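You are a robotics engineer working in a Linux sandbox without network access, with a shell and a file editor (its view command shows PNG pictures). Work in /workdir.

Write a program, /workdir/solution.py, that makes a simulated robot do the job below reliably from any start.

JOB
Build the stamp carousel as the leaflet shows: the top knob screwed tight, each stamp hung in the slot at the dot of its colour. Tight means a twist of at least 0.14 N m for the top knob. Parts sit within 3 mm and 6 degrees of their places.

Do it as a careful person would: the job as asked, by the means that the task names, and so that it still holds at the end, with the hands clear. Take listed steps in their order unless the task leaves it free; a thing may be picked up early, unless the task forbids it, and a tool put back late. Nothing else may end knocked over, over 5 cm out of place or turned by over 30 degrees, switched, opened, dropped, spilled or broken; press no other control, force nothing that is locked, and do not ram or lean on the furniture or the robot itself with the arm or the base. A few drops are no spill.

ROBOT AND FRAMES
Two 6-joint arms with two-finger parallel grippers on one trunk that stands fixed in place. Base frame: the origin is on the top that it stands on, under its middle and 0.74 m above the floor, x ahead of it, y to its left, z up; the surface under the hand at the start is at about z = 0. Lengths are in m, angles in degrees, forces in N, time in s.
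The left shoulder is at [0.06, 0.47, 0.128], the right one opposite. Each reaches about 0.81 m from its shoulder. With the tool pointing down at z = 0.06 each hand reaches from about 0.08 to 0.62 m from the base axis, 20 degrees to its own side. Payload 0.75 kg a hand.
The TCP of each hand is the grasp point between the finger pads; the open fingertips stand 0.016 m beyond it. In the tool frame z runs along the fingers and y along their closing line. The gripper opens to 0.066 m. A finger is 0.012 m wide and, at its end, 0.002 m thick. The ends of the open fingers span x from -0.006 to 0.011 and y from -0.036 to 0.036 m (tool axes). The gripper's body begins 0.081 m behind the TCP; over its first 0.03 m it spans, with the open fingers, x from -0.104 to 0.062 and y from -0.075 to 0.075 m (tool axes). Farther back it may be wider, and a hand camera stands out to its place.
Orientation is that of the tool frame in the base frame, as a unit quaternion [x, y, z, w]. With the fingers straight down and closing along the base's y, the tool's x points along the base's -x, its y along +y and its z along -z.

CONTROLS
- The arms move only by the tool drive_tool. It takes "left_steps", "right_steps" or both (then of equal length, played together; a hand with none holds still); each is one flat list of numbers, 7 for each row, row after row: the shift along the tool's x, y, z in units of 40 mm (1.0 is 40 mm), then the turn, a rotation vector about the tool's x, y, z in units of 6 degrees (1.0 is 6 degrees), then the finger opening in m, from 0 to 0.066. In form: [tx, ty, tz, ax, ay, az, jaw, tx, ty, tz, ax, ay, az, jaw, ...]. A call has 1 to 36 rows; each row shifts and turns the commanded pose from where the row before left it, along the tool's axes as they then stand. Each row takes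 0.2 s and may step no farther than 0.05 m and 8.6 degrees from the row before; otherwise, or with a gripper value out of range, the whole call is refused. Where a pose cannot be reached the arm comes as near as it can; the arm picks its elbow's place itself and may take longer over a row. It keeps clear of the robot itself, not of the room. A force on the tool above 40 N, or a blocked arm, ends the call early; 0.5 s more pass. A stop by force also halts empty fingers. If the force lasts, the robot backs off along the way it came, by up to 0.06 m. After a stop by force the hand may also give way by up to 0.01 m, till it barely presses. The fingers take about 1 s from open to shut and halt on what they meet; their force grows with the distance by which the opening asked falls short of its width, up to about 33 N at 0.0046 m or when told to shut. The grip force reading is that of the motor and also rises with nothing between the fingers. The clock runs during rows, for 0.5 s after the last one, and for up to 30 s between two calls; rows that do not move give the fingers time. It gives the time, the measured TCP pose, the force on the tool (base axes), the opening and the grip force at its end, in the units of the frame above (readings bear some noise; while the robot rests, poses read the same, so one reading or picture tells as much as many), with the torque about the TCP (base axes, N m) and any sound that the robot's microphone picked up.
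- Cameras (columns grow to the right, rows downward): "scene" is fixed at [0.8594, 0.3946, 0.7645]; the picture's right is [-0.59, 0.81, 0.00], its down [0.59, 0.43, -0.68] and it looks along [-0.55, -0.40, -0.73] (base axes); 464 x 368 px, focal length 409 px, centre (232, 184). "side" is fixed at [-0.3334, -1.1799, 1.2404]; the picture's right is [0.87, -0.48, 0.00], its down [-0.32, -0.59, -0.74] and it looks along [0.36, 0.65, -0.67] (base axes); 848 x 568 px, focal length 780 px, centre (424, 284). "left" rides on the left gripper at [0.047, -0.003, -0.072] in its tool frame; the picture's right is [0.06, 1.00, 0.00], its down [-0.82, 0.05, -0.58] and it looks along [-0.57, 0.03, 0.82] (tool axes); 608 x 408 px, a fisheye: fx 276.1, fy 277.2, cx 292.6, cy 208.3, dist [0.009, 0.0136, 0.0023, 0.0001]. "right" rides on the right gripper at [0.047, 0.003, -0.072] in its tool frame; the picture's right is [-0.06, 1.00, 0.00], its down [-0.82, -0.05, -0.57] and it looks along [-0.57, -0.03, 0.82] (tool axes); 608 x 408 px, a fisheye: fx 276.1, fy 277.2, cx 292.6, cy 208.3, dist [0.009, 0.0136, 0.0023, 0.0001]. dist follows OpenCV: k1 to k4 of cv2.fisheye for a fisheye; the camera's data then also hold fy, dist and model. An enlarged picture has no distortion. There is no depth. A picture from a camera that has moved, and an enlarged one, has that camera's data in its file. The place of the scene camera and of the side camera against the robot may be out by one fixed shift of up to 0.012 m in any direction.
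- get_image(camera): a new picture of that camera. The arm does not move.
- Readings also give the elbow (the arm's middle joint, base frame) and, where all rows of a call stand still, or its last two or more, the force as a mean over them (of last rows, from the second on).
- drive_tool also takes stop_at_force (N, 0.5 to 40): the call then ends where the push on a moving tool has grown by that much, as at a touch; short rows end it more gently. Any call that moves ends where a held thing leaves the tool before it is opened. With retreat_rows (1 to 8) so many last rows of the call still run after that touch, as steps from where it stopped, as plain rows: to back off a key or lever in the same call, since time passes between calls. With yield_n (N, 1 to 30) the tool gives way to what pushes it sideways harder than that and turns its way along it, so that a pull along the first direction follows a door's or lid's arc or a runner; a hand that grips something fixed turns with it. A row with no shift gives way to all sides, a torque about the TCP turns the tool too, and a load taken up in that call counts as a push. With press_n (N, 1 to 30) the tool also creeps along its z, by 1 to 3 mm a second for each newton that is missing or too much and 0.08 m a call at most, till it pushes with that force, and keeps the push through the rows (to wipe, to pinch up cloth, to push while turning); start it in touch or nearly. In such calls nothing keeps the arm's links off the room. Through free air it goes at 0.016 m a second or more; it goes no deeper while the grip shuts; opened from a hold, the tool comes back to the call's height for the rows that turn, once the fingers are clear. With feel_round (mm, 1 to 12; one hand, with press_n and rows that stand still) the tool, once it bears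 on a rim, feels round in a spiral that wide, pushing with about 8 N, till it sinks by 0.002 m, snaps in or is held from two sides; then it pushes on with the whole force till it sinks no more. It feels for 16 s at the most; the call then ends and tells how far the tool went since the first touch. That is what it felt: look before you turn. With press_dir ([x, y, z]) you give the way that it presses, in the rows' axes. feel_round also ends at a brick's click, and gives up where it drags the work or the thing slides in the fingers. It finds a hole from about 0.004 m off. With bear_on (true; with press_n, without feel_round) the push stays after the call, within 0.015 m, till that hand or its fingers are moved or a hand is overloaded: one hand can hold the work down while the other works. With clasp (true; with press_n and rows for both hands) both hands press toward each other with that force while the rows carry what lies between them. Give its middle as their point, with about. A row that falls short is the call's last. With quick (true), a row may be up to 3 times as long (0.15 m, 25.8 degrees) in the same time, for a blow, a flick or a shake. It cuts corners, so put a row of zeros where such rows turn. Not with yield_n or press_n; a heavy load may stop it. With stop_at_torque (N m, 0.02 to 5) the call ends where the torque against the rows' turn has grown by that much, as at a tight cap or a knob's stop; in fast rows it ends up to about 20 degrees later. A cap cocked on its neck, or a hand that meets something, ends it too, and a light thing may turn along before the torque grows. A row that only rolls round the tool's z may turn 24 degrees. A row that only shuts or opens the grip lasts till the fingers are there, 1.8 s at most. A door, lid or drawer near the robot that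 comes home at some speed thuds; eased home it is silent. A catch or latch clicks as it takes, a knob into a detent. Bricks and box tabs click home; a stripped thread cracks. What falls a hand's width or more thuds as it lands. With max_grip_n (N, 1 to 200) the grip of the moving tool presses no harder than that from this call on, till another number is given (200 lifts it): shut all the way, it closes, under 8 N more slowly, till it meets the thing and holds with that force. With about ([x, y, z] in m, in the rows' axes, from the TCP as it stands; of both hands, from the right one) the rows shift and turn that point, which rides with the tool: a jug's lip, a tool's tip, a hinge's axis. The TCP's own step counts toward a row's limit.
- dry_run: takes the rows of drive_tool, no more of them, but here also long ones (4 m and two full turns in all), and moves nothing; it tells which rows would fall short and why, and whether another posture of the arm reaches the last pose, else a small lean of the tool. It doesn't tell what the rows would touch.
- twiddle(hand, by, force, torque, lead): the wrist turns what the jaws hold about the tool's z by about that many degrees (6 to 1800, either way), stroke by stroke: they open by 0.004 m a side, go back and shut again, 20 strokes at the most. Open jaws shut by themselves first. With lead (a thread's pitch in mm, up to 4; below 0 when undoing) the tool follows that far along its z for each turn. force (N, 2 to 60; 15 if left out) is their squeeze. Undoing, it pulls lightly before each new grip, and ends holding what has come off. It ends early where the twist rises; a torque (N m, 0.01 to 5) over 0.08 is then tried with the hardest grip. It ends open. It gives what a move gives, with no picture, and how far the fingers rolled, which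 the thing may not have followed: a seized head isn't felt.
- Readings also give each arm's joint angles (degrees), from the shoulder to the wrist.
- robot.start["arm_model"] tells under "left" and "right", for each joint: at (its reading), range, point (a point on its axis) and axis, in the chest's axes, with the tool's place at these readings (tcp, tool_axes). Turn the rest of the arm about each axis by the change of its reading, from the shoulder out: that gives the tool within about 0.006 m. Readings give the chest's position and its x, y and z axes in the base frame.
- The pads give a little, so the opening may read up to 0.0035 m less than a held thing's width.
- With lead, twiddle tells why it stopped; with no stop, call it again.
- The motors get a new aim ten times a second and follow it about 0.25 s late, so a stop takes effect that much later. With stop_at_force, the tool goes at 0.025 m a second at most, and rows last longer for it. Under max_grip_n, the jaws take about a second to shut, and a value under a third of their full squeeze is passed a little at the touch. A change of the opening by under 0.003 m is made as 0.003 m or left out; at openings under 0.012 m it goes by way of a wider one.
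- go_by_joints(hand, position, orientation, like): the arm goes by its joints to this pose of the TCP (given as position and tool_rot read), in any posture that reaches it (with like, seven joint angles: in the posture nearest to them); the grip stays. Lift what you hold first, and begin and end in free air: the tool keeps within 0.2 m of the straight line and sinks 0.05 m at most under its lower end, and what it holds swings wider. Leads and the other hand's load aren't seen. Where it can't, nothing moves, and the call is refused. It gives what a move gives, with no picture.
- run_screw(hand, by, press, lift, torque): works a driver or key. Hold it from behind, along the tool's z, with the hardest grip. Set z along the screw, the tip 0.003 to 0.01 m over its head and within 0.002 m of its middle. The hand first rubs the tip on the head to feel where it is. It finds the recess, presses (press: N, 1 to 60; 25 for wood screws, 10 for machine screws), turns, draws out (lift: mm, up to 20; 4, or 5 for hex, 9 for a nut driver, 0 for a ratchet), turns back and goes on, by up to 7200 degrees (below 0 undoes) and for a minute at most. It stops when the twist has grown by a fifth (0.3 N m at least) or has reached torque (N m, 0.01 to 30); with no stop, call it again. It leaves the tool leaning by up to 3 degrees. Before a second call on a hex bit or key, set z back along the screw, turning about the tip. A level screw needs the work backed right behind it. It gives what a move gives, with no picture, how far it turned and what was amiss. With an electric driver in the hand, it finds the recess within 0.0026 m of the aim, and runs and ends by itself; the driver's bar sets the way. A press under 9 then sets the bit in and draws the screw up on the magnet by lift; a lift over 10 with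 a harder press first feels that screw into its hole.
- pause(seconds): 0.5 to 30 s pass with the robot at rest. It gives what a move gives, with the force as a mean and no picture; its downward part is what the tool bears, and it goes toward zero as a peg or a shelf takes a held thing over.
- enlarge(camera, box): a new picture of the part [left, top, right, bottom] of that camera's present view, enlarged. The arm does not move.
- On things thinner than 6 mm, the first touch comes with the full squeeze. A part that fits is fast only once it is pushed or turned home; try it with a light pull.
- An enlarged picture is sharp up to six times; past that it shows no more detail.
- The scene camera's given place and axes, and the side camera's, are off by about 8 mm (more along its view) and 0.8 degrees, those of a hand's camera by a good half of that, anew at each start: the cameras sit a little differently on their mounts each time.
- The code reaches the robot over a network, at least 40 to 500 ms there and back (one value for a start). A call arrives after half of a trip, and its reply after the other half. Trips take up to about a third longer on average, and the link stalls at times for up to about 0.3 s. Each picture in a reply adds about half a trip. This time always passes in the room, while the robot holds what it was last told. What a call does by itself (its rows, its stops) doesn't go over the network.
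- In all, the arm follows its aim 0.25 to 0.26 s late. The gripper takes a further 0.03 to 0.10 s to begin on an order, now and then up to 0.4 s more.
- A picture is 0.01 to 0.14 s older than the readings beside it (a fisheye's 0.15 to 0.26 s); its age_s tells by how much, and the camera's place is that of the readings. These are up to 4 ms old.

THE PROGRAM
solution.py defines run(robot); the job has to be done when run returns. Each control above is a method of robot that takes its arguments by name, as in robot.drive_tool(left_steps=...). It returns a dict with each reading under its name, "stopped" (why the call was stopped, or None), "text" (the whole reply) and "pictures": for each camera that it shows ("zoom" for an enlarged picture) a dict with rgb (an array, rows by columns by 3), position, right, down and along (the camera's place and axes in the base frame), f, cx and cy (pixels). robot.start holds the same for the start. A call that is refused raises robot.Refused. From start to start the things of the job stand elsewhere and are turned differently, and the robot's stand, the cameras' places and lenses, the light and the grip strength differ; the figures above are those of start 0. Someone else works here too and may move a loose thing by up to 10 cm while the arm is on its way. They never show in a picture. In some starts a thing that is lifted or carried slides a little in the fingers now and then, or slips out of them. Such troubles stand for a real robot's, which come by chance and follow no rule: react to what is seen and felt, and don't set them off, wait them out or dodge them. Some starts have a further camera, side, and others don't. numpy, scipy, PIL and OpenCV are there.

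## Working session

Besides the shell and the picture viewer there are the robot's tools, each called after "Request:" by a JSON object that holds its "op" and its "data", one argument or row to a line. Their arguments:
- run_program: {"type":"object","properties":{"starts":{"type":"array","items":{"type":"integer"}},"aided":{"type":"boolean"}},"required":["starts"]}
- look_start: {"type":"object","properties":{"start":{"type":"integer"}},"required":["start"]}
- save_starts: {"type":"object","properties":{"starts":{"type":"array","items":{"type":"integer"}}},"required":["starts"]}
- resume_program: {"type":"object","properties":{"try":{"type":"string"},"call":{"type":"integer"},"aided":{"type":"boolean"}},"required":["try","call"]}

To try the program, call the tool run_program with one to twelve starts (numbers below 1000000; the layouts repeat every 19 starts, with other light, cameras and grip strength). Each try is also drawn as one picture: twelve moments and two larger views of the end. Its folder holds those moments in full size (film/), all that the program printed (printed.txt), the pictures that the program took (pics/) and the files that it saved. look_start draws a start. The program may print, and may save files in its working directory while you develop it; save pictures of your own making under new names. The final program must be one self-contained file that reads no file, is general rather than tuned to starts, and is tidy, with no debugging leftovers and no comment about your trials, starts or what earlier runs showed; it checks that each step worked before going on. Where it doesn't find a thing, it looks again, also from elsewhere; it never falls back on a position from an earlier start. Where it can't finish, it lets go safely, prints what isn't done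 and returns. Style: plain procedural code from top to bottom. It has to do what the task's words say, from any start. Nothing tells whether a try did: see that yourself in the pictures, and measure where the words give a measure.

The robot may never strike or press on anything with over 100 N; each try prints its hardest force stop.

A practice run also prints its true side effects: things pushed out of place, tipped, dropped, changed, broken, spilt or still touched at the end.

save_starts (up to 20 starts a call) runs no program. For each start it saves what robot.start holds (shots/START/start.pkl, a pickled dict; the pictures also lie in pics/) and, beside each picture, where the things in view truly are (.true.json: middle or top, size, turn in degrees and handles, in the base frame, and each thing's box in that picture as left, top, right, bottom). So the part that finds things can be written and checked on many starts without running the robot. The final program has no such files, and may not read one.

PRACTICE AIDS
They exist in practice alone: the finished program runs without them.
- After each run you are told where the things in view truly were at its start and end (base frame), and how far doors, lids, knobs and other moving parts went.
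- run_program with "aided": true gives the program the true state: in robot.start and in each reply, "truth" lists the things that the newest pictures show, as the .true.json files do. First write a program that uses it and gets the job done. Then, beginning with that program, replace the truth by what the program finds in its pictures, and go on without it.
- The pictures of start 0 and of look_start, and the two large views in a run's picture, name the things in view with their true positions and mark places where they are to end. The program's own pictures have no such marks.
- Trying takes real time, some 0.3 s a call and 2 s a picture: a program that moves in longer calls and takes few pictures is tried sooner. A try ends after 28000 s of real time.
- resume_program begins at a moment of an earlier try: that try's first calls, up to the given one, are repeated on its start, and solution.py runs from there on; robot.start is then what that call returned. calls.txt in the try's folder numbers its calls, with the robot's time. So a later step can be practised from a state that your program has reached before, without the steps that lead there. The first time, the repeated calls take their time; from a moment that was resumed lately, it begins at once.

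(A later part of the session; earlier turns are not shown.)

```bash
cd /workdir && cat src/l_steps.py src/m_run.py
```

```text
# ---------------------------------------------------------------- the steps of the leaflet

STROKE = 280 * DEG
TIGHT, WRIST_FRICTION = 0.14, 0.07  # N m


def spot_cost(spot):
    """How ill a spot suits the carousel: both hands should reach it, with room all round for hanging stamps."""
    names = [name for name in WORLD if name != 'foot' and name not in FITTED and name not in BOARDS]
    way = np.linspace(WORLD['foot'][:3, 3], spot, 12)
    gaps = np.minimum(distances(way + EZ * 0.01, names) - 0.01, [off_board(point) for point in way])
    around = min(distances(spot + np.outer([0.02, 0.06, 0.1], EZ), names))
    right, left = (np.linalg.norm((spot - shoulder(hand))[:2]) for hand in ('right', 'left'))
    shortfalls = np.array([0.12 - around, 0.228 - np.linalg.norm(spot), right - 0.465, 0.7 * (left - 0.545)])
    return np.inf if gaps.min() < min(gaps[0], 0.07) else np.linalg.norm(np.maximum(shortfalls, 0))


def set_foot(robot):
    """Slides the foot, with most of its weight taken, to where both hands can work on it."""
    spots = [np.array([x, y, 0]) for x in np.arange(0.18, 0.36, 0.005) for y in np.arange(-0.12, 0.08, 0.005)]
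    spot = min(spots, key=lambda spot: spot_cost(spot) + 0.01 * np.linalg.norm(spot - WORLD['foot'][:3, 3]))
    if spot_cost(WORLD['foot'][:3, 3]) <= spot_cost(spot) + 0.012:
        return
    ways = ways_to_hold('foot', WORLD['foot'])
    grip = cheapest(ways, ways_to_hold('foot', pose(spot)))[1]
    if grip is None:
        raise Trouble('there is no way to take the foot')
    hand = grip[0]
    grasp(robot, 'foot', grip, ways[grip][1])
    start = tool_now(hand)
    end = pose(spot - frame_of('foot')[:3, 3]) @ start
    for tool in (pose(EZ * 0.016) @ start, pose(EZ * 0.016) @ end, end):
        slide(robot, hand, tool, 0.008, learn=False)
    let_go(robot, hand)
    move_carousel(WORLD['foot'][:3, 3])
    check_carousel(robot, hand)


def find_rod(robot, hand, over):
    """Looks at the rod's tip from both sides of the load and returns where it is."""
    name = ARMS[hand]['load']
    away, lower = HULLS[name][:, 0].max() + 0.018, EZ * (0.045 if name == 'plate' else 0)
    sideways = unit(over[:3, 1] * [1, 1, 0])
    toward_camera, views = np.cross(EZ, sideways), []
    for side in sorted((sideways, -sideways), key=lambda side: side @ (over - tool_now(hand))[:3, 3]):
        for angle in np.array([0, -25, 25, -50, 50] if name == 'plate' else [-25, 0, -50, 25]) * DEG:
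            path = route(hand, pose(away * (np.cos(angle) * side + np.sin(angle) * toward_camera) - lower) @ over)
            if path:
                run_path(robot, hand, path, True)
                view = without(look_closely(robot, hand, apply(WORLD['foot'], EZ * 0.16), 0.018), [name])
                if edge_support(view, 'tip', WORLD['foot'])[1] > 0.7:
                    views.append(view)
                    break
    frame = fit('tip', WORLD['foot'], views, (3, 3, 1 if len(views) > 1 else 0.1), 0.01, (3, 2, 1.2, 0.7, 0.4, 0.3))
    if quality('tip', frame, views) < 0.5:
        raise Trouble('the rod is not where it was')
    move_carousel(frame[:3, 3])
    return apply(frame, EZ * ROD_TIP)


def hover_over_rod(robot, hand):
    """Brings the load over the rod, and returns the tool's pose there and the rod's tip."""
    arm = ARMS[hand]
    tool = threading_pose(hand, arm['load'], arm['held'])[1]
    if tool is None:
        raise Trouble('the %s cannot be fitted in this grip' % arm['load'])
    tip = pose(find_rod(robot, hand, aligned(hand, tool, pose(apply(WORLD['foot'], EZ * (ROD_TIP + 0.02))))))
    travel(robot, hand, pose(EZ * 0.016) @ aligned(hand, tool, tip))
    check_load(robot, hand)
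    slide(robot, hand, pose(EZ * 0.008) @ aligned(hand, tool, tip))
    arm['way_out'] = pose(EZ * 0.02) @ aligned(hand, tool, tip)
    return tool, tip


def load_height(hand):
    return frame_of(ARMS[hand]['load'])[2, 3]


def catch_rod(robot, hand, tool, tip):
    """Lowers the load until its bore takes the rod; where it sits on the tip, it is tried again a little aside."""
    for aside in [np.zeros(3)] * 2 + list(ring(1.2 * MM, 0, 7)[0][[0, 3, 6, 2, 5, 1, 4]]):
        settle(robot, hand, pose(aside + EZ * 0.003) @ aligned(hand, tool, tip), 0.8 * MM)
        slide(robot, hand, pose(aside - EZ * 0.007) @ aligned(hand, tool, tip), 0.004, learn=False)
        check_load(robot, hand)
        if load_height(hand) < tip[2, 3] - 0.0032:
            return
        slide(robot, hand, pose(aside + EZ * 0.007) @ aligned(hand, tool, tip), learn=False)
    raise Trouble('the %s does not go over the rod' % ARMS[hand]['load'])


def lower_on_rod(robot, hand, tool, tip, height, enough):
    """Lowers the load along the rod toward a height, until it is low enough; where it catches, the hand feels round."""
    arm = ARMS[hand]
    for _ in range(5):
        if load_height(hand) < enough:
            return
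        path = straight_path(hand, tool_now(hand), aligned(hand, tool, pose((*tip[:2, 3], height))), 0.006)
        if path is None:
            break
        if follow(robot, hand, path, False, stop_at_force=14)['stopped']:
            aim_is_lost(hand)
        check_load(robot, hand)
        if load_height(hand) >= enough:
            send(robot, hand, [arm['aim']] * 3, press_n=5, feel_round=2, press_dir=(-tool_now(hand)[2, :3]).tolist())
            synchronise(robot, hand)
            check_load(robot, hand)
            if load_height(hand) < THREAD_END - 0.003:
                tip[:2, 3] = frame_of(arm['load'])[:2, 3]
    raise Trouble('the %s sticks on the rod' % arm['load'])


def inspect(robot, hand, name):
    """Looks at a part that has been let go on the carousel, and counts it as fitted if it is in its place."""
    if name != 'plate':
        check_carousel(robot, hand)
    note_part(name, [look_at(robot, hand, name, WORLD[name])])


def thread_on(robot, name):
    """Slips a part over the rod and lowers it onto the one below."""
    hand = bring(robot, name)
    tool, tip = hover_over_rod(robot, hand)
    catch_rod(robot, hand, tool, tip)
    lower_on_rod(robot, hand, tool, tip, THREAD_END - 0.008, THREAD_END - 0.0025)
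    lower_on_rod(robot, hand, tool, tip, SEATS[name] - 0.002, SEATS[name] + 0.006)
    let_go(robot, hand)
    inspect(robot, hand, name)


def roll(robot, hand, angle, pace, **options):
    """Turns the tool about its own z, by about pace a row."""
    arm, count = ARMS[hand], int(abs(angle) / pace) + 1
    row = [0, 0, 0, 0, 0, angle / count / (6 * DEG), arm['jaw']]
    reply = robot.drive_tool(**{hand + '_steps': row * count}, **options)
    take_readings(reply, hand)
    arm['order'] = arm['order'] - np.eye(6)[5] * SIDE[hand] * angle
    arm['aim'] = arm['aim'] @ turn(EZ * angle)
    if reply['stopped']:
        synchronise(robot, hand)
    return reply


def stroke_left(hand):
    """How far the wrist can still turn clockwise."""
    return STROKE / 2 + SIDE[hand] * ARMS[hand]['q'][5]


def find_knob(robot, hand):
    """Measures where the knob stands on the rod."""
    view = look_at(robot, hand, 'knob', WORLD['knob'])
    frame = fit('knob', level(WORLD['knob'], WORLD['knob'][2, 3]), [view], (6, 6, 3), 0.3, (8, 5, 3, 2, 1.2, 0.7, 0.5))
    if quality('knob', frame, [view]) < 0.3:
        raise Trouble('the knob is not where it was')
    WORLD['knob'] = level(frame, frame[2, 3])
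    move_carousel(frame[:3, 3])


def regrip_knob(robot, hand):
    """Winds the open fingers back and shuts them on the knob, right over the rod and bearing lightly on it."""
    set_jaw(robot, hand, opening_for('knob'))
    roll(robot, hand, stroke_left(hand) - STROKE, 23 * DEG)
    find_knob(robot, hand)
    ARMS[hand]['held'] = hold('knob', 0)
    goal = aligned(hand, tool_now(hand), WORLD['knob'])
    for _ in range(8):
        if np.all(np.abs((inverse(goal) @ tool_now(hand))[:3, 3]) < np.array([0.6, 1.0, 2.0]) * MM):
            break
        slide(robot, hand, goal)
    set_jaw(robot, hand, 0.0)
    if not still_held(hand):
        raise Trouble('the fingers missed the knob')
    slide(robot, hand, pose(-EZ * 0.003) @ tool_now(hand), learn=False)


def tighten(robot, hand):
    """Runs the knob down stroke by stroke and then twists it tight."""
    for _ in range(16):
        resists = roll(robot, hand, stroke_left(hand), 8 * DEG, stop_at_torque=0.1)['stopped']
        regrip_knob(robot, hand)
        if resists and WORLD['knob'][2, 3] < SEATS['knob'] + 2 * MM:
            twist = 0
            for _ in range(9):
                twist = max(twist, roll(robot, hand, 5 * DEG, DEG)[hand + '_torque'][2])
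                if twist > TIGHT + 2 * WRIST_FRICTION:
                    break
            if twist > TIGHT + WRIST_FRICTION:
                return
    raise Trouble('the knob does not come tight')


def screw_on(robot, name):
    """Sets the knob on the rod, unless it is there already, and screws it tight."""
    if is_on_carousel(name):
        hand = grasp_from_above(robot, name, 0)
    else:
        hand = bring(robot, name)
        catch_rod(robot, hand, *hover_over_rod(robot, hand))
    WORLD[name] = frame_of(name)
    ARMS[hand].update(load=None, way_out=None)
    tighten(robot, hand)
    FITTED.append(name)
    back_off(robot, hand)
    check_carousel(robot, hand)


def along_slot(hand, tool, slot, out, rise):
    """The tool's pose that holds the stamp so far outside and above the place in a slot."""
    place = place_of(slot)
    return pose(place[:3, 0] * out + EZ * rise) @ aligned(hand, tool, place)


def look_in_slot(robot, hand, slot):
    """Measures the plate and the held stamp, of which only the head shows while its neck is in a slot."""
    arm = ARMS[hand]
    view = load_view(robot, hand)
    held = fit('head', arm['held'], [view], (2, 0.7, 2), 0.3, (3, 2, 1.2, 0.7, 0.5))
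    if edge_support(view, 'head', held)[0] < 0.5:
        raise Trouble('the %s stamp has slipped in the fingers' % arm['load'])
    arm['held'] = held
    check_carousel(robot, hand)
    arm['way_out'] = along_slot(hand, tool_now(hand), slot, SLOT_RUN, SLOT_RISE)


def enter_slot(robot, hand, slot):
    """Brings the held stamp's neck into a slot."""
    arm = ARMS[hand]
    tool = hanging_pose(hand, arm['load'], place_of(slot), arm['held'])[1]
    if tool is None:
        raise Trouble('the %s stamp cannot be hung in this grip' % arm['load'])
    travel(robot, hand, along_slot(hand, tool, slot, SLOT_RUN, SLOT_RISE))
    check_load(robot, hand)
    check_carousel(robot, hand)
    outer, near, inner = (along_slot(hand, tool, slot, out, SLOT_RISE) for out in (SLOT_RUN, 0.028, 0.004))
    if np.linalg.norm((outer - tool_now(hand))[:3, 3]) > 0.02:
        raise Trouble('the carousel has moved')
    arm['way_out'] = outer
    slide(robot, hand, near, 0.007)
    slide(robot, hand, inner, 0.007, learn=False)


def turn_plate(robot, hand, angle):
    """Turns the plate by the neck of the held stamp."""
    if angle != 0:
        spins = [WORLD['foot'] @ turn(EZ * angle * f) @ inverse(WORLD['foot']) for f in eased(4 + int(abs(angle) / (3 * DEG)))]
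        path = [joints_for(hand, spin @ tool_now(hand)) for spin in spins]
        if any(q is None for q in path):
            raise Trouble('the %s hand cannot turn the plate' % hand)
        run_path(robot, hand, path, False)
        WORLD['plate'], ARMS[hand]['way_out'] = spins[-1] @ WORLD['plate'], spins[-1] @ ARMS[hand]['way_out']
        move_carousel(WORLD['foot'][:3, 3])


def leave(robot, hand):
    """Takes the load back out of the carousel."""
    if ARMS[hand]['way_out'] is not None:
        slide(robot, hand, ARMS[hand]['way_out'], learn=False)
        ARMS[hand]['way_out'] = None


def reach_slot(robot, hand, name):
    """Brings the held stamp's neck into its slot. A slot that is not handy is turned nearer by way of another."""
    for _ in range(7):
        _, slot, angle = next_turn(hand, name, ARMS[hand]['held'])
        enter_slot(robot, hand, slot)
        turn_plate(robot, hand, angle)
        if slot == name:
            return
        look_in_slot(robot, hand, slot)
        leave(robot, hand)
    raise Trouble('the plate does not turn')


def hang(robot, name):
    """Hangs a stamp in the slot at its dot. One that hangs badly is set right."""
    if is_on_carousel(name):
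        hand = grasp_from_above(robot, name, 45 * DEG)
        ARMS[hand]['way_out'] = along_slot(hand, tool_now(hand), name, SLOT_RUN, SLOT_RISE)
        slide(robot, hand, pose(EZ * 0.006) @ tool_now(hand), learn=False)
    else:
        hand = bring(robot, name)
        reach_slot(robot, hand, name)
    for _ in range(4):
        look_in_slot(robot, hand, name)
        if (inverse(place_of(name)) @ frame_of(name) @ pose(EZ * HEAD_UNDERSIDE))[0, 3] < 0.7 * MM:
            break
        slide(robot, hand, along_slot(hand, tool_now(hand), name, -1.2 * MM, 0.005), 0.007, learn=False)
    slide(robot, hand, along_slot(hand, tool_now(hand), name, -0.8 * MM, -0.5 * MM), 0.007, learn=False)
    let_go(robot, hand)
    inspect(robot, hand, name)


# ---------------------------------------------------------------- the job

ATTEMPTS = 7


def lower_and_let_go(robot, hand):
    """Lowers the load right where it is, until it bears on something."""
    tool = tool_now(hand)
    path = straight_path(hand, tool, pose(-EZ * apply(tool, carried_spheres(hand)[:, :3])[:, 2].min()) @ tool, 0.01)
    if path and follow(robot, hand, path, False, stop_at_force=14)['stopped']:
        aim_is_lost(hand)
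    let_go(robot, hand)


def set_aside(robot, hand):
    """Puts the load down on the nearest free spot that its grip allows, or where it came from."""
    arm = ARMS[hand]
    name = arm['load']
    if name != 'foot':
        measure_load(robot, hand)
        spots = sorted(free_spots(name), key=lambda spot: np.linalg.norm(spot - tool_now(hand)[:3, 3]))
        rests = [pose(spot) for spot in spots] + [arm['source']]
        if name != 'plate':
            rests += [lying_at(name, spot, heading) for spot in spots[:4] for heading in np.arange(8) * 45 * DEG]
        for rest in rests:
            tool = best_pose(hand, name, arm['part'], rest, arm['held'])[1]
            if tool is not None and route(hand, pose(LIFT) @ tool):
                put_down(robot, hand, rest)
                return
    lower_and_let_go(robot, hand)


def free_hands(robot):
    """Backs out of the work, puts down what is held and takes both hands out of the way."""
    for hand, arm in ARMS.items():
        if arm['load'] and not still_held(hand):
            arm.update(load=None, way_out=None)
        if arm['jaw'] == 0 and not arm['load']:
            set_jaw(robot, hand, opening_for(arm['part']))
            slide(robot, hand, raised(hand, tool_now(hand), tool_now(hand)[2, 3] + 0.03))
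        leave(robot, hand)
        if arm['load']:
            set_aside(robot, hand)
        if route(hand, parking_pose(hand)) is None:
            slide(robot, hand, raised(hand, tool_now(hand), 0.28))
        park(robot, hand)


def check_stamps(robot):
    """Looks down on the carousel; a stamp that no longer hangs in its place no longer counts as fitted."""
    for hand in sorted(SIDE, key=lambda hand: not ARMS[hand]['busy']):
        park(robot, other_hand(hand))
        ARMS[hand]['jaw'] = OPEN
        outward = unit((WORLD['foot'][:3, 3] - shoulder(hand)) * [1, 1, 0])
        for back, height, pitch in ((0.075, 0.27, 15), (0.1, 0.25, 8), (0.13, 0.24, 0)):
            path = route(hand, pointing_down(apply(WORLD['foot'], EZ * height) - back * outward,
                                             np.arctan2(outward[1], outward[0]), pitch * DEG))
            if path:
                run_path(robot, hand, path, True)
                views = [look_closely(robot, hand, WORLD['plate'][:3, 3], 0.095)]
                if locate_carousel(WORLD['plate'], views) is not None:
                    for name in [name for name in STAMPS if name in FITTED]:
                        FITTED.remove(name)
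                        note_part(name, views)
                    return
    raise Trouble('the carousel cannot be checked')


def carry_out(robot, name):
    """Does the leaflet's step for one part. After a mishap it frees the hands, looks again and starts afresh."""
    step = hang if name in STAMPS else screw_on if name == 'knob' else thread_on
    for attempt in range(ATTEMPTS):
        try:
            if attempt or name not in WORLD or 'foot' not in WORLD or any(arm['jaw'] == 0 for arm in ARMS.values()):
                free_hands(robot)
                look_again(robot, name, attempt)
            if 'dish' not in FITTED and (attempt or not FITTED) and not is_on_carousel(name):
                set_foot(robot)
            if name not in FITTED:
                step(robot, name)
            if name in FITTED:
                return True
            print('The %s is not in its place yet.' % name)
        except (Trouble, robot.Refused) as trouble:
            print('Trying again:', trouble)
    return False


def build(robot):
    raise_hands(robot)
    survey(robot)
    if all(carry_out(robot, name) for name in STACK):
        for _ in range(3):
            for name in STAMPS:
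                if name not in FITTED:
                    carry_out(robot, name)
            if any(arm['jaw'] == 0 for arm in ARMS.values()):
                free_hands(robot)
            check_stamps(robot)
            if all(name in FITTED for name in STAMPS):
                return


def run(robot):
    for stage in (build, free_hands):
        try:
            stage(robot)
        except (Trouble, robot.Refused) as trouble:
            print('Stopped:', trouble)
    undone = [name for name in STACK + STAMPS if name not in FITTED]
    print('Not fitted: ' + ', '.join(undone) if undone else 'The carousel is built.')
```

```bash
cd /workdir && cat mk.py dev/lib.py dev/ed.py probe/hooks.py probe/p4.py t57.py; ls runs | tail -20
```

```text
"""mk.py probe [run_dir call]: builds solution.py from src + hooks + probe, with the saved state for a resume"""
import sys,glob,pickle,base64
s=''.join(open(f).read() for f in sorted(glob.glob('src/*.py')))+open('probe/hooks.py').read()
blob=None
if len(sys.argv)>2:
    st=pickle.load(open(f'runs/{sys.argv[2]}/states.pkl','rb')); n=int(sys.argv[3])
    if n in st: state=st[n]
    else:
        r=[v for v in (v for f in glob.glob(f'runs/{sys.argv[2]}/views*.pkl') for v in pickle.load(open(f,'rb'))) if v['call']==n][0]
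        arms=dict(st[max(k for k in st if k<=n)][0]); arms.update(r.get('arms',{})); arms[r['hand']]=r['arm']; state=arms,r['world'],r['fitted'],r['slots']
    blob=(base64.b64encode(pickle.dumps(state)).decode(),n)
s+=f'RESUME={blob!r}\n'+open(f'probe/{sys.argv[1]}.py').read()
open('solution.py','w').write(s); compile(s,'solution.py','exec')
import sys,pickle,glob,time,importlib,types
import numpy as np, cv2
sys.path.insert(0,'/workdir')
from mont import mont
np.set_printoptions(precision=2,suppress=True,linewidth=200)
src=''.join(open(f).read() for f in sorted(glob.glob('/workdir/src/*.py')))
open('/tmp/S.py','w').write(src); sys.path.insert(0,'/tmp')
import S
from S import *
def load(d):
    L=pickle.load(open(d+'/log.pkl','rb')); ARMS.clear(); views=[]; fingers={}; truth={}
    for l in L:
        h=l['hand']
        if h not in ARMS: ARMS[h]=dict(errors=np.zeros(12),given_mount=l['given'],mount=l['given'],load=None)
        ARMS[h].update(q=l['q'],width=l['w']); v=make_view(h,l['pic']); v['truth']=l['truth']
        for t in l['truth'] or []: truth[t['name']+(str(t['centre']) if t['name']=='round stamp' else '')]=t
        if l['kind']=='fingers': fingers[h]=v
        else: views.append(v)
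    return views,fingers,list(truth.values())
def draw(view,items,scale=1,mask=False,gain=1.3):
    im=np.clip(view['rgb']*gain,0,255).astype(np.uint8)
    if mask: im[view['clear']<.5,0]=110
    im=cv2.resize(im,None,fx=scale,fy=scale,interpolation=cv2.INTER_CUBIC)
    for name,frame in items:
        for u in shown_edges(view,name,frame)[1]:
            cv2.circle(im,tuple(int(round(v*16)) for v in (u+.5)*scale-.5),10,(255,0,255),-1,cv2.LINE_AA,4)
    return im
def loadcal(d):
    V,F,T=load(d); C=pickle.load(open(d+'/cal.pkl','rb'))
    for h in SIDE: ARMS[h]['errors'],ARMS[h]['mount']=C[h]
    for v in V: place_camera(v)
    return V,T
def kindof(t): return {'round stamp':'stamp','carousel parts board':'parts board','stamp board':'stamp board'}.get(t['name'],t['name'].split()[-1])
def trueframe(t):
    k=kindof(t); R=Rotation.from_euler('xz',[t['tilt'],t['yaw']],degrees=True).as_matrix()
    if k in BOARDS or k=='leaflet': return pose((*t['centre'][:2],0))@turn(EZ*(t['yaw']+90)*DEG)
    return pose(t['centre'],R)@pose(-EZ*t['size'][2]/2)
def crop(view,name,frame,half=30,scale=4,plain=False):
    u=np.clip(project(view,middle(name,frame)[None])[0].astype(int),half,np.array(view['rgb'].shape[1::-1])-half)
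    return draw(view,[] if plain else [(name,frame)],scale)[(u[1]-half)*scale:(u[1]+half)*scale,(u[0]-half)*scale:(u[0]+half)*scale]
def rundir(d): return [x for x in sorted(glob.glob('/workdir/runs/*')) if d in x][-1]
_V={}
def views_of(d):
    d=rundir(d)
    if d not in _V: _V[d]=[v for f in sorted(glob.glob(d+'/views*.pkl')) for v in pickle.load(open(f,'rb'))]
    return _V[d]
def enter(r):
    ARMS.update({h:dict(a) for h,a in r['arms'].items()}); ARMS[r['hand']]=dict(r['arm']); WORLD.clear(); WORLD.update(r['world']); FITTED[:]=r['fitted']; SLOTS.update(r['slots'])
    v=make_view(r['hand'],dict(r['pic'],rgb=cv2.imdecode(r['pic']['rgb'],1))); v['call']=r['call']; v['truth']=r['truth']; return v
def state(d,call): return enter([v for v in views_of(d) if v['call']<=call][-1])
def survey_of(d,upto=None):
    """the survey's views with the final calibration, WORLD as after the survey, and the truth"""
    st=pickle.load(open(rundir(d)+'/states.pkl','rb')); n=min(st); rs=[r for r in views_of(d) if r['call']<=n]; T={}
    vs=[enter(r) for r in rs]
    for v in vs:
        for t in v['truth'] or []: T[t['name']+(str(t['centre']) if t['name']=='round stamp' else '')]=t
    a,w,f,s=st[n]; ARMS.update(a); WORLD.clear(); WORLD.update(w); FITTED[:]=f; SLOTS.update(s)
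    for v in vs: place_camera(v)
    return vs,list(T.values())
def near_crops(vs,point,items=(),n=4,half=34,scale=4):
    point=np.array(point,float); out=[]
    for v in sorted(vs,key=lambda v:np.linalg.norm(v['camera'][:3,3]-point)):
        u=project(v,point[None])
        if sample(v['clear'],u)[0]>.5 and len(out)<n:
            u=np.clip(u[0].astype(int),half,np.array(v['rgb'].shape[1::-1])-half)
            out.append(draw(v,items,scale)[(u[1]-half)*scale:(u[1]+half)*scale,(u[0]-half)*scale:(u[0]+half)*scale])
    return np.hstack(out+[np.zeros_like(out[0])]*(n-len(out)))
def surveys(sel=None):
    for d in sorted(glob.glob('/workdir/runs/*/views0.pkl')):
        d=d.split('/')[-2]
        if views_of(d)[0]['call']<20 and (not sel or d.split('start')[1] in sel): yield (d,*survey_of(d))
        _V.clear()
def sub(f,a,b):
    f='/workdir/src/'+f; s=open(f).read(); assert s.count(a)==1,(f,a,s.count(a)); open(f,'w').write(s.replace(a,b))
def cut(f,a,b,new):
    f='/workdir/src/'+f; s=open(f).read(); i=s.index(a); j=s.index(b,i+1) if b else len(s); open(f,'w').write(s[:i]+new+s[j:])


import pickle, time, traceback
DBG=dict(views=[],n=0,truth=None,verbose=True,states={})
_mv=make_view
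def make_view(hand,picture):
    v=_mv(hand,picture); a=ARMS[hand]; DBG['view']=v
    DBG['views'].append(dict(hand=hand,pic=dict(picture,rgb=cv2.imencode('.jpg',picture['rgb'],[cv2.IMWRITE_JPEG_QUALITY,96,cv2.IMWRITE_JPEG_SAMPLING_FACTOR,cv2.IMWRITE_JPEG_SAMPLING_FACTOR_444])[1]),arm={k:(x.copy() if hasattr(x,'copy') else x) for k,x in a.items()},arms={h:dict(b) for h,b in ARMS.items()},world=dict(WORLD),fitted=list(FITTED),slots=dict(SLOTS),call=DBG['n'],truth=DBG['truth']))
    return v
class Spy:
    def __init__(s,r): s.r=r; s.start=r.start; s.Refused=r.Refused
    def __getattr__(s,k):
        def f(**kw):
            DBG['n']+=1; out=getattr(s.r,k)(**kw)
            if 'left_position' in out: DBG['last']=out
            if out.get('truth'): DBG['truth']=out['truth']
            if out.get('stopped'): log('STOPPED',k,out['stopped'][:150])
            if 'feel_round' in kw or k in('twiddle','go_by_joints') and DBG.get('job'):
                log(k,'t=%.0f'%out['clock'],[l for l in out['text'].split('\n') if not l.startswith(('left_','right_','chest','clock','stopped')) and 'joints allow' not in l],force(kw.get('hand') or ('left' if 'left_steps' in kw else 'right')))
            for l in out['text'].split('\n'):
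                head=''.join(c for c in l[:24] if c.isalpha())[:14]
                if any(w in l.lower() for w in ('sound','heard','thud','crack','click','microphone')): log('SOUND',l[:120])
                elif head not in SEEN and not l.startswith(('left_','right_','chest','clock')): SEEN.add(head); log('TEXT',l[:120])
            return out
        return f
LOG=[]; T0=time.time(); SEEN=set()
def log(*a): LOG.append('%d '%DBG['n']+' '.join(str(x) for x in a))
def mark(tag):
    import copy; DBG['states'][DBG['n']]=copy.deepcopy((ARMS,WORLD,FITTED,SLOTS)); log('=====',tag,'t=%.0f'%DBG.get('last',{}).get('clock',0),'cpu=%.0f wall=%.0f'%(time.process_time(),time.time()-T0))
def dump():
    [pickle.dump(DBG['views'][k:k+100],open('views%d.pkl'%(k//100),'wb')) for k in range(0,len(DBG['views']),100)]; pickle.dump(DBG['states'],open('states.pkl','wb')); open('log.txt','w').write('\n'.join(LOG)+'\n')
def fmt(v,n=1): return '['+' '.join(f'{x:.{n}f}' for x in v)+']'
def d6(d): return fmt(d[:3]/MM)+fmt(d[3:]/DEG)
def tru(word): return [(t['centre'],t['tilt'],t['yaw']) for t in DBG['truth'] or [] if word in t['name']]
def force(h): r=DBG['last']; return fmt(r[h+'_wrist_force'],0)+f" w{r[h+'_gripper_width']*1e3:.1f} g{r[h+'_finger_force']:.0f}"
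def wrap(fname,after=None,before=None):
    orig=globals()[fname]
    def f(*a,**k):
        pre=before(*a,**k) if before else None
        out=orig(*a,**k)
        if after: after(out,pre,*a,**k)
        return out
    globals()[fname]=f
wrap('slide',lambda out,pre,robot,h,goal,*a,**k: log('  slide',h[0],fmt(goal[:3,3]/MM,0),'short',d6(out),force(h)))
wrap('measure_load',lambda out,pre,robot,h: log('  load',ARMS[h]['load'],d6(np.r_[ARMS[h]['held'][:3,3]-pre[:3,3],difference(pre,ARMS[h]['held'])[3:]]),out,'sup %.2f'%edge_support(dict(DBG['view'],camera=ARMS[h]['mount']),ARMS[h]['load'],ARMS[h]['held'])[0]),lambda robot,h: ARMS[h]['held'])
wrap('edge_support',lambda out,*a,**k: DBG.update(sup=out[0]))
wrap('refine',lambda out,pre,name,guess,views,reach: len(views)==1 and DBG.get('job') and log('  refine',name,'q %.2f'%out[0],fmt((middle(name,out[1])-middle(name,guess))/MM) if kind(name) in SECTIONS else '',fmt(np.cross(guess[:3,2],out[1][:3,2])/DEG)))
wrap('locate_carousel',lambda out,pre,*a: log('  carousel',None if out is None else fmt((out[:3,3]-pre[:3,3])/MM)+' tilt'+fmt(out[:2,2]/DEG)+' yaw %.1f'%(difference(pre,out)[5]/DEG),'sup %.2f'%DBG['sup']),lambda *a: WORLD[base_part()])
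wrap('find_rod',lambda out,pre,*a: log('  rod',fmt(out/MM),'moved',fmt((out-pre[:3,3]-EZ*ROD_TIP)/MM),'sup %.2f'%DBG['sup']),lambda *a: WORLD['foot'])
wrap('next_carry',lambda out,pre,name: log(' carry',name,out[0][:2],'lean %.0f'%(out[0][2]/DEG),'from',fmt(middle(name,WORLD[name])/MM,0),fmt(WORLD[name][:3,2],2),'rest',None if out[2] is None else fmt(middle(name,out[2])/MM,0)+fmt(out[2][:3,2],2)))
wrap('survey',lambda out,*a: (DBG.update(job=True),log('survey missing',[n for n in SEARCH_ORDER if n not in WORLD],[int(v) for v in SLOTS.values()])))
def restore(blob,n):
    import base64
    a,w,f,s=pickle.loads(base64.b64decode(blob)); ARMS.update(a); [b.setdefault('support',1) for b in a.values()]; WORLD.update(w); FITTED.extend(f); SLOTS.update(s); DBG.update(n=n,job=True)
wrap('set_jaw',lambda out,pre,robot,h,o,**k: log('  jaw %.0f'%(o/MM),force(h)))
wrap('roll',lambda out,pre,robot,h,angle,*a,**k: log('  roll %.0f'%(angle/DEG),'q6 %.0f'%(ARMS[h]['q'][5]/DEG),'tz %.2f'%out[h+'_torque'][2],force(h)))
wrap('find_knob',lambda out,pre,*a: log('  knob',fmt(WORLD['knob'][:3,3]/MM),'sup %.2f'%DBG['sup'],tru('knob'),tru('foot')))
def finish(e=None):
    if e is not None: log(repr(e) if isinstance(e,Trouble) else traceback.format_exc()[-900:]); _print(repr(e))
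    mark('end'); dump(); _print(' | '.join(DBG.get('said',[]))[:600])
_print=print
def print(*a): log('PRINT',*a); DBG.setdefault('said',[]).append(' '.join(str(x) for x in a))
wrap('carry_out',lambda *a: None,lambda robot,name: mark(name))
wrap('note_part',lambda out,pre,name,views: log('  noted',name,name in FITTED,DBG.get('miss'),'sup %.2f'%DBG['sup']))
wrap('seen_on_carousel',lambda out,pre,name,views: DBG.update(miss=None if out is None else fmt((apply(out,EZ*HEAD_UNDERSIDE*(name in STAMPS))-apply(place_of(name),EZ*HEAD_UNDERSIDE*(name in STAMPS)))@place_of(name)[:3,:3]/MM)))
wrap('review',lambda out,pre,*a: log('  review',out,'missing',[n for n in SEARCH_ORDER if n not in WORLD]))
wrap('next_turn',lambda out,pre,h,name,held,*a: a or log(' turn',name,out[1],'@%.0f'%(np.arctan2(*place_of(out[1])[1::-1,0])/DEG),'%+.0f'%(out[2]/DEG)))
wrap('look_in_slot',lambda out,pre,robot,h,slot: log('  in slot',fmt((inverse(place_of(slot))@frame_of(ARMS[h]['load'])@pose(EZ*HEAD_UNDERSIDE))[:3,3]/MM-[0,0,44]),'slip',fmt((ARMS[h]['held']-pre)[:3,3]/MM)),lambda robot,h,slot: ARMS[h]['held'])
ATTEMPTS=4
_run=run
def run(robot):
    try: _run(Spy(robot)); finish()
    except Exception as e: finish(e)
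from dev.lib import *
ims=[]
for c in (512,572):
    v=state('033_start66',c)
    ims.append(draw(v,[('head',WORLD[n]) for n in STAMPS]+[('plate',WORLD['plate'])]))
cv2.imwrite('/tmp/a.png',np.hstack(ims)[...,::-1])
028_start20
028_start27
028_start32
029_start27
030_start27
031_start27
032_start36
032_start37
032_start38
032_start44
032_start50
032_start53
033_start57
033_start58
033_start59
033_start63
033_start66
033_start67
033_start68
033_start70
```

```bash
cd /workdir && cat kin.py; cat t42.py; cat t63.py
```

```text
"""kin.py layouts seed [v]: runs the job on a fake robot with stubbed vision"""
import os; os.environ['OMP_NUM_THREADS']='1'; os.environ['OPENBLAS_NUM_THREADS']='1'
from dev.lib import *
import S,traceback
V=len(sys.argv)>3
class Fake:
    class Refused(Exception): pass
    def __init__(s): s.t=0; s.n=0
    def reply(s,h,q,stopped=None):
        a=ARMS[h]; T=links(h,q)[2]; s.n+=1
        w=a['jaw'] if a['jaw'] else 2*GRIPS[a['part']][1]-.0025
        return {'stopped':stopped,h+'_position':T[:3,3],h+'_tool_rot':Rotation.from_matrix(T[:3,:3]).as_quat(),h+'_joint angles':np.insert(q/DEG,2,0),h+'_gripper_width':w,h+'_torque':[0,0,.3],h+'_wrist_force':[0,0,0]}
    def drive_tool(s,left_steps=None,right_steps=None,**o):
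        h='left' if left_steps else 'right'; rows=np.reshape(left_steps or right_steps,(-1,7)); assert len(rows)<=36; s.t+=.2*len(rows)+.7
        for r in rows:
            assert np.linalg.norm(r[:3])*.04<=.05 and (np.linalg.norm(r[3:6])*6<=8.6 or not r[:5].any() and abs(r[5])<=4),r
            s.aim[h]=s.aim[h]@nudge(np.eye(4),np.r_[r[:3]*.04,r[3:6]*6*DEG])
        stop=None
        if 'stop_at_torque' in o:
            WORLD['knob'][2,3]-=.001
            if WORLD['knob'][2,3]<.1555: stop='torque'
        return s.land(h,stop)
    def land(s,h,stop=None):
        o=ideal_joints(h,s.aim[h]); q=o+sag(h,o)-ARMS[h]['bias']; q=np.clip(s.q[h],q-FRICTION_LAG,q+FRICTION_LAG)+rng.normal(size=6)*.05*DEG; s.q[h]=q
        return s.reply(h,q,stop)
    def go_by_joints(s,hand,position,orientation,like): s.aim[hand]=pose(position,Rotation.from_quat(orientation).as_matrix()); return s.land(hand)
said=[]; S.ATTEMPTS=2
def wrap(n,f):
    o=getattr(S,n)
    def g(*a,**k): r=o(*a,**k); f(r,*a); return r
    setattr(S,n,g)
def jig(f,t,r): return nudge(f,np.r_[rng.normal(size=3)*t*MM,rng.normal(size=3)*r*DEG])
S.look=lambda robot,hand: dict(hand=hand,camera=tool_now(hand)); S.look_closely=lambda robot,hand,*a: dict(hand=hand,camera=tool_now(hand))
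S.without=lambda v,n: v; S.fit=lambda name,g,*a: jig(g,.15,.1); S.edge_support=lambda *a:(.9,1); S.quality=lambda *a:.9; S.evidence=lambda *a:1
S.fit_plate=lambda g,v: g; S.refine=lambda n,g,*a:(.9,jig(g,.15,0)); S.seen_on_carousel=lambda n,v: place_of(n)@turn(EZ*rng.uniform(0,7)*(n=='plate')); S.review=lambda v,n: n in WORLD
S.print=lambda *a: said.append('!'+' '.join(map(str,a)).replace('Trying again: ',''))
def carry(r,name):
    (h,part,lean),tool,rest=r
    said.append(f"{name}:{h[0]}{lean/DEG:.0f}"+'N'*(part=='neck')+('' if rest is None else '>%s%d,%d'%('U' if rest[2,2]>.5 else 'L',rest[0,3]*100,rest[1,3]*100)))
wrap('next_carry',carry)
def grabbed(r,robot,name,grip,tool): a=ARMS[grip[0]]; a['held']=nudge(a['held'],np.r_[rng.normal(size=3)*[.7,0,.7]*MM,0,rng.normal()*.3*DEG,0])
wrap('grasp',grabbed)
def tight(r,*a): WORLD['plate']=WORLD['plate']@turn(-EZ*rng.uniform(0,40)*DEG)
wrap('tighten',tight)
def why(robot,hand,goal):
    p=route(hand,goal)
    if p is None:
        q=joints_for(hand,goal); sp=carried_spheres(hand)
        said.append('!goal %s q%s %s start %s'%((goal[:3,3]/MM).round(),None if q is None else (q/DEG).round(),None if q is None else {n:round(float(g)/MM,1) for n in ['']+list(WORLD) for g in [room(hand,q,sp,[n] if n else [])] if g<.009 and (not n or g<room(hand,q,sp,[]))},(ARMS[hand]['q']/DEG).round()))
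        pickle.dump((ARMS,WORLD,FITTED,SLOTS,hand,goal),open('/tmp/fail.pkl','wb'))
    run_path(robot,hand,p,True)
S.travel=why
wrap('enter_slot',lambda r,robot,h,slot: V and said.append('@%.0f'%(np.arctan2(*place_of(slot)[1::-1,0])/DEG)))
wrap('turn_plate',lambda r,robot,h,a: V and said.append('%+.0f'%(a/DEG)))
W=pickle.load(open('worlds.pkl','rb'))
def setup(k,seed):
    global rng
    rng=np.random.default_rng([k,seed]); WORLD.clear(); WORLD.update({n:settled(n,f) if n in STACK+STAMPS else f.copy() for n,f in W[k].items()}); FITTED.clear(); said.clear(); SLOTS.update({n:(-j+3)%8 for j,n in enumerate(STAMPS)})
    r=Fake(); r.aim={}; r.q={}
    for h in SIDE:
        ARMS[h]=dict(errors=rng.normal(size=12)*ARM_SPREAD[:12]*.8,bias=np.zeros(6),jaw=OPEN,load=None,way_out=None,busy=False,width=OPEN,mount=np.eye(4))
        q=joints_for(h,lookout(h,.27,.43,.31,-20,0)); ARMS[h]['q']=r.q[h]=q; synchronise(r,h)
    return r
if __name__=='__main__':
  for k in (sorted(W) if sys.argv[1]=='all' else sorted(W)[int(sys.argv[1][1])::2] if sys.argv[1][0]=='h' else map(int,sys.argv[1].split(','))):
    for seed in map(int,sys.argv[2].split(',')):
        r=setup(k,seed); t0=time.time(); S.raise_hands=S.survey=lambda robot: None
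        try: S.run(r)
        except Exception: said.append('!'+traceback.format_exc()[-500:])
        out=[s for s in said if V or s[0]=='!' or '>' in s]; out=[s for i,s in enumerate(out) if V or s not in out[:i]]
        print(k,seed,'t=%d calls=%d cpu=%d'%(r.t,r.n,time.time()-t0),WORLD['foot'][:2,3]*100,' '.join(out)[:900],flush=True)
"""t42.py run call[:name] ... : draws views with the load or the named things"""
from dev.lib import *
ims=[]
for a in sys.argv[2:]:
    k,*names=a.split(':'); v=state(sys.argv[1],int(k)); h=v['hand']
    items=[(n,frame_of('foot' if n=='tip' else n)) for n in names or [ARMS[h]['load']] if n and n not in('-','all')]
    if names==['all']: items=list(WORLD.items())
    print(v['call'],h,ARMS[h]['load'],[round(edge_support(v,*i)[0],2) for i in items])
    ims.append(draw(v,items))
H=500 if len(ims)<3 else 380
cv2.imwrite('/tmp/a.png',np.hstack([cv2.resize(i,(i.shape[1]*H//i.shape[0],H)) for i in ims])[...,::-1])
"""t63.py names [starts]: finds the names again in each survey and compares with the truth"""
from dev.lib import *
import S
names=SEARCH_ORDER[5:] if sys.argv[1]=='all' else sys.argv[1].split(','); sel=sys.argv[2].split(',') if len(sys.argv)>2 else None
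for d,vs,T in surveys(sel):
    ST=[t for t in T if kindof(t)=='stamp']; T={kindof(t):t for t in T}; o1,o2=(np.r_[(middle(n,WORLD[n])-T[n]['centre'])[:2],0] for n in ('plate','knob')); offs=lambda y:o1+(o2-o1)*(y-T['plate']['centre'][1])/(T['knob']['centre'][1]-T['plate']['centre'][1]); off=o1; plan=plan_of(vs,TABLE_AREA); out=[]; t0=time.time()
    [WORLD.pop(n,None) for n in names]
    for n in names:
        if len(sys.argv)>3:
            for g in [g for g in candidates(plan,n,12) if distances(middle(n,g)[None],[o for o in WORLD if o not in BOARDS]).min()>2*MM]:
                b=best_views(vs,n,g); q,f=refine(n,g,b,8); print('   ',(middle(n,g)-off-T[n]['centre'])/MM,g[:3,2],'->',(middle(n,f)-off-T[n]['centre'])/MM,'%.2f'%q,'ev %.0f'%evidence(n,f,b))
        f=find(plan,n)
        if f is None: out.append(n+' MISSING'); continue
        WORLD[n]=f; off=offs(f[1,3]); T.setdefault(n,min(ST,key=lambda t:np.linalg.norm(t['centre']-middle(n,f)))); e=(middle(n,f)-off-T[n]['centre'])/MM; tilt=np.arccos(np.clip(f[2,2],-1,1))/DEG
        out.append('%s%s [%.0f %.0f %.0f] %.0f/%d q%.2f'%('!!'*bool(np.abs(e).max()>3 or abs(tilt-T[n]['tilt'])>5),n[:6],*e,tilt,T[n]['tilt'],quality(n,f,best_views(vs,n,f))))
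    print(d[9:],' | '.join(o for o in out if '!!' in o or 'MISS' in o or float(o[-4:])<.5),'%.0fs'%(time.time()-t0),flush=True)
```

```bash
cd /workdir && grep -n "PRINT\|STOPPED\|SOUND" runs/033_start{58,59,66,67}/log.txt | cut -c1-200
```

```text
runs/033_start58/log.txt:108:160 STOPPED drive_tool stopped in row 3 (left hand): it sank and bears again, or is held from two sides; the commanded pose is now the measured one
runs/033_start58/log.txt:219:278 STOPPED drive_tool stopped in row 9 (right hand): the torque grew by the amount asked; the commanded pose is now the measured one
runs/033_start58/log.txt:556:635 PRINT Not fitted: yellow, orange
runs/033_start59/log.txt:23:55 PRINT Trying again: there is no free way for the left hand
runs/033_start59/log.txt:29:72 PRINT Trying again: the column lies otherwise than it seemed
runs/033_start59/log.txt:35:91 PRINT Trying again: there is no free way for the left hand
runs/033_start59/log.txt:125:212 STOPPED drive_tool stopped in row 3 (left hand): it sank and bears again, or is held from two sides; the commanded pose is now the measured one
runs/033_start59/log.txt:174:269 STOPPED drive_tool stopped in row 3 (right hand): it sank and bears again, or is held from two sides; the commanded pose is now the measured one
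runs/033_start59/log.txt:273:368 STOPPED drive_tool stopped in row 9 (right hand): the torque grew by the amount asked; the commanded pose is now the measured one
runs/033_start59/log.txt:558:640 PRINT Trying again: the blue is not where it was
runs/033_start59/log.txt:597:709 PRINT Not fitted: purple
runs/033_start66/log.txt:151:211 STOPPED drive_tool stopped in row 3 (right hand): it sank and bears again, or is held from two sides; the commanded pose is now the measured one
runs/033_start66/log.txt:236:296 STOPPED drive_tool stopped in row 8 (right hand): the torque grew by the amount asked; the commanded pose is now the measured one
runs/033_start66/log.txt:548:624 PRINT Not fitted: yellow, orange
runs/033_start67/log.txt:60:102 STOPPED drive_tool stopped in row 6 (left hand): the force on the tool changed by as much as was asked; the commanded pose now lies on the row's line, as far along as t
runs/033_start67/log.txt:63:104 STOPPED drive_tool stopped in row 3 (left hand): it sank and bears again, or is held from two sides; the commanded pose is now the measured one
runs/033_start67/log.txt:90:132 STOPPED drive_tool stopped in row 3 (left hand): it sank and bears again, or is held from two sides; the commanded pose is now the measured one
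runs/033_start67/log.txt:117:162 STOPPED drive_tool stopped in row 3 (left hand): it sank and bears again, or is held from two sides; the commanded pose is now the measured one
runs/033_start67/log.txt:143:193 STOPPED drive_tool stopped in row 3 (right hand): it sank and bears again, or is held from two sides; the commanded pose is now the measured one
runs/033_start67/log.txt:261:315 STOPPED drive_tool stopped in row 7 (right hand): the torque grew by the amount asked; the commanded pose is now the measured one
runs/033_start67/log.txt:331:398 PRINT Trying again: the white stamp cannot be hung in this grip
runs/033_start67/log.txt:429:512 PRINT Trying again: the blue stamp cannot be hung in this grip
runs/033_start67/log.txt:448:544 STOPPED drive_tool stopped in row 8 (right hand): the held thing left the tool; the commanded pose is now the measured one
runs/033_start67/log.txt:449:544 PRINT Trying again: the right hand met something on its way
runs/033_start67/log.txt:740:861 PRINT The carousel is built.
```

```bash
cd /workdir && sed -n 280,480p runs/033_start67/log.txt | grep -v "slide" | cut -c1-170
```

```text
346  carry brown ('right', 'stamp') lean 0 from [348 -90 40] [-0.00 -0.00 1.00] rest None
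348   refine brown q 0.69 [-0.1 -0.3 -1.1] [-0.0 -0.0 -0.0]
350   refine brown q 0.71 [-0.0 -0.0 0.6] [-0.0 -0.0 -0.0]
353   jaw 0 [2 2 4] w22.2 g33
355   load brown [0.1 -0.1 -0.1][0.2 -0.1 0.0] True sup 0.74
355  turn brown orange @-100 +20
357   load brown [0.0 -0.1 -0.2][0.2 -0.1 0.0] True sup 0.78
358   carousel [0.6 0.4 -0.6] tilt[-0.1 -0.1] yaw -0.1 sup 0.72
363   carousel [-0.2 -0.9 0.2] tilt[0.6 -0.4] yaw -1.5 sup 0.65
363   in slot [4.2 1.0 9.4] slip [0.0 -0.0 0.1]
364  turn brown red @-127 +45
366   load brown [-0.0 0.1 -0.3][-0.1 -0.1 -0.0] True sup 0.83
367   carousel [0.2 0.8 -0.6] tilt[-0.0 -0.3] yaw 0.2 sup 0.75
372   carousel [-0.5 -1.0 0.0] tilt[0.7 -0.4] yaw -0.7 sup 0.63
372   in slot [3.7 0.8 9.0] slip [-0.0 -0.0 0.3]
373  turn brown brown @-128 +45
375   load brown [0.1 0.1 -0.4][-0.1 -0.0 -0.0] True sup 0.84
376   carousel [0.2 1.1 -0.8] tilt[-0.0 -0.2] yaw -0.2 sup 0.77
381   carousel [-0.0 -0.9 0.0] tilt[0.8 -0.5] yaw -0.6 sup 0.63
381   in slot [5.0 0.9 7.5] slip [-0.0 -0.0 0.3]
384   carousel [-0.3 0.3 0.1] tilt[0.7 -0.4] yaw 0.2 sup 0.67
384   in slot [-1.0 1.0 4.2] slip [-0.1 -0.0 0.2]
386   jaw 40 [0 0 2] w40.2 g0
388   carousel [-0.2 -0.0 0.4] tilt[0.4 0.3] yaw 0.4 sup 0.76
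389   noted brown True [-1.4 1.2 -0.8] sup 0.90
389 ===== white t=788 cpu=191 wall=2802
389  carry white ('right', 'stamp') lean 0 from [268 -148 40] [-0.00 -0.00 1.00] rest None
391   refine white q 0.94 [-0.2 -0.1 0.3] [0.0 -0.0 -0.0]
393   refine white q 0.87 [0.3 -0.3 -0.4] [0.0 -0.0 0.0]
396   jaw 0 [-2 -2 1] w22.1 g33
398   load white [-19.8 -0.7 -7.1][1.8 -23.9 2.0] True sup 0.76
398  turn white white @-128 +0
398 PRINT Trying again: the white stamp cannot be hung in this grip
399   load white [1.4 -0.6 -3.4][0.4 0.0 0.7] True sup 0.91
401   load white [0.3 -0.3 -0.6][0.2 -0.1 0.3] True sup 0.81
404   jaw 40 [2 0 4] w40.4 g0
420   carousel [-0.1 0.6 -0.2] tilt[0.1 -0.2] yaw 0.3 sup 0.77
420   noted white False None sup 0.30
420   review True missing []
420  carry white ('right', 'stamp') lean -107 from [173 -154 14] [1.00 0.04 -0.07] rest [305 -425 14][1.00 0.00 -0.07]
422   refine white q 0.86 [0.3 0.0 -0.2] [0.0 -0.5 0.2]
424   refine white q 0.45 [0.0 -0.4 -0.0] [-0.0 0.0 -0.0]
427   jaw 0 [-1 0 5] w21.9 g33
429   load white [0.2 -0.1 0.4][0.0 0.1 0.2] True sup 0.86
431   load white [0.0 -0.0 0.1][-0.0 0.1 -0.0] True sup 0.88
434   jaw 40 [0 1 4] w39.9 g0
435  carry white ('right', 'stamp') lean -55 from [306 -424 14] [1.00 0.01 -0.07] rest [440 -350 32][0.00 0.00 1.00]
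437   refine white q 0.86 [-0.6 1.1 0.4] [-0.0 -0.7 -0.2]
439   refine white q 0.85 [0.0 0.1 -0.1] [-0.0 0.1 -0.0]
442   jaw 0 [-2 -1 2] w21.9 g33
444   load white [0.3 -0.5 -0.1][0.2 0.7 -1.1] True sup 0.86
447   load white [1.8 0.7 -1.6][-0.2 1.8 1.0] True sup 0.82
450   jaw 40 [0 -0 3] w39.9 g0
451  carry white ('right', 'stamp') lean 0 from [440 -350 33] [-0.00 -0.00 1.00] rest None
453   refine white q 0.95 [-0.4 -0.4 -0.1] [-0.1 0.0 -0.0]
455   refine white q 0.87 [0.4 -0.1 0.1] [0.0 -0.0 0.0]
458   jaw 0 [0 -1 3] w22.2 g33
460   load white [-0.3 0.3 -0.3][-1.5 -0.1 0.0] True sup 0.82
460  turn white white @-127 +45
463   load white [0.1 -0.1 -0.5][0.2 -0.1 0.0] True sup 0.79
464   carousel [0.1 -0.3 -0.6] tilt[0.2 -0.0] yaw -0.3 sup 0.74
469   carousel [0.7 -1.2 0.0] tilt[0.3 -0.3] yaw -2.8 sup 0.67
469   in slot [2.6 1.1 8.8] slip [0.1 0.0 -0.1]
472   carousel [0.0 0.0 0.1] tilt[0.6 -0.2] yaw 0.1 sup 0.69
472   in slot [-1.9 -0.4 5.2] slip [-0.0 0.0 0.0]
474   jaw 40 [-0 0 3] w40.2 g0
476   carousel [-0.5 0.4 0.9] tilt[0.3 0.5] yaw -0.1 sup 0.77
477   noted white True [-1.1 -0.7 -0.6] sup 0.96
477 ===== purple t=987 cpu=237 wall=3272
477  carry purple ('right', 'stamp') lean 0 from [348 -206 40] [0.00 0.00 1.00] rest None
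479   refine purple q 0.92 [0.1 -0.2 -0.6] [0.0 -0.0 0.0]
481   refine purple q 0.89 [0.2 -0.0 -0.1] [-0.0 -0.0 0.0]
484   jaw 0 [2 2 4] w22.1 g34
486   load purple [-0.0 -0.9 -0.1][0.4 -0.2 0.0] True sup 0.82
486  turn purple purple @-130 +50
489   load purple [-0.0 -0.0 -0.4][0.1 -0.1 0.0] True sup 0.86
490   carousel [0.3 0.4 -0.6] tilt[0.0 -0.0] yaw 0.1 sup 0.70
495   carousel [-0.0 -1.1 -0.1] tilt[0.7 -0.4] yaw -1.0 sup 0.60
495   in slot [5.5 1.0 8.2] slip [-0.1 -0.0 0.3]
498   carousel [0.0 -0.2 0.1] tilt[0.7 -0.3] yaw 0.1 sup 0.68
498   in slot [-0.0 0.2 4.7] slip [-0.1 -0.0 0.1]
500   jaw 40 [-0 -1 4] w40.0 g0
502   carousel [-0.1 0.2 0.6] tilt[0.3 0.6] yaw -0.2 sup 0.77
503   noted purple True [-0.2 -0.4 -0.9] sup 0.95
503 ===== blue t=1028 cpu=242 wall=3384
503  carry blue ('right', 'stamp') lean 0 from [230 -274 40] [-0.00 -0.00 1.00] rest None
505   refine blue q 0.77 [0.4 -0.0 -0.7] [-0.0 0.0 -0.0]
507   refine blue q 0.71 [-0.1 -0.2 0.1] [0.0 -0.0 0.0]
510   jaw 0 [-1 -1 3] w22.1 g33
512   load blue [-19.5 -0.9 -7.0][1.5 -22.5 1.7] True sup 0.92
512  turn blue blue @-127 +0
512 PRINT Trying again: the blue stamp cannot be hung in this grip
513   load blue [1.2 -0.6 -3.5][0.6 -1.4 1.0] True sup 0.93
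515   load blue [0.2 -0.2 -0.6][0.2 -0.2 0.3] True sup 0.87
518   jaw 40 [1 1 3] w40.4 g0
534   carousel [-0.3 0.7 -0.2] tilt[-0.1 -0.1] yaw 0.2 sup 0.66
534   noted blue False None sup 0.34
534   review True missing []
534  carry blue ('right', 'stamp') lean -90 from [172 -162 14] [0.99 -0.11 -0.07] rest [305 -425 14][1.00 0.00 -0.07]
536   refine blue q 0.87 [0.3 -0.2 -0.1] [-0.0 -0.4 0.2]
538   refine blue q 0.79 [-0.2 0.1 -0.0] [0.0 0.1 0.0]
541   jaw 0 [-2 -1 2] w22.1 g33
543   load blue [-0.1 0.2 0.3][0.0 0.1 -1.3] True sup 0.90
544 STOPPED drive_tool stopped in row 8 (right hand): the held thing left the tool; the commanded pose is now the measured one
544 PRINT Trying again: the right hand met something on its way
545   jaw 40 [3 4 1] w40.0 g0
562   carousel [0.2 0.3 -0.5] tilt[0.1 0.1] yaw -0.2 sup 0.00
562   noted blue False None sup 0.40
562   review True missing []
562  carry blue ('right', 'neck') lean 107 from [225 -170 22] [1.00 -0.07 -0.06] rest [440 -350 14][-0.00 -1.00 -0.07]
565   refine blue q 0.57 [1.4 -0.2 -1.4] [-0.1 -0.2 -1.2]
567   refine blue q 0.49 [-0.6 0.2 0.6] [0.1 0.5 0.4]
570   jaw 0 [-2 -3 3] w7.6 g33
572   load blue [-1.3 0.1 8.5][-0.0 10.8 0.2] True sup 0.87
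574   load blue [-0.0 0.0 -0.1][0.0 -0.2 -0.1] True sup 0.90
577   jaw 21 [1 1 4] w20.7 g0
578  carry blue ('right', 'stamp') lean 55 from [439 -348 14] [-0.00 -1.00 -0.07] rest [305 -425 32][0.00 0.00 1.00]
580   refine blue q 0.80 [0.7 1.1 -0.1] [-0.3 -0.0 0.3]
582   refine blue q 0.51 [0.1 -0.1 0.4] [-0.0 0.0 -0.0]
585   jaw 0 [2 -1 3] w22.3 g34
587   load blue [0.2 -0.1 -0.3][0.0 0.2 0.1] True sup 0.91
590   load blue [0.1 0.1 -0.0][-0.0 0.0 -0.1] True sup 0.93
```

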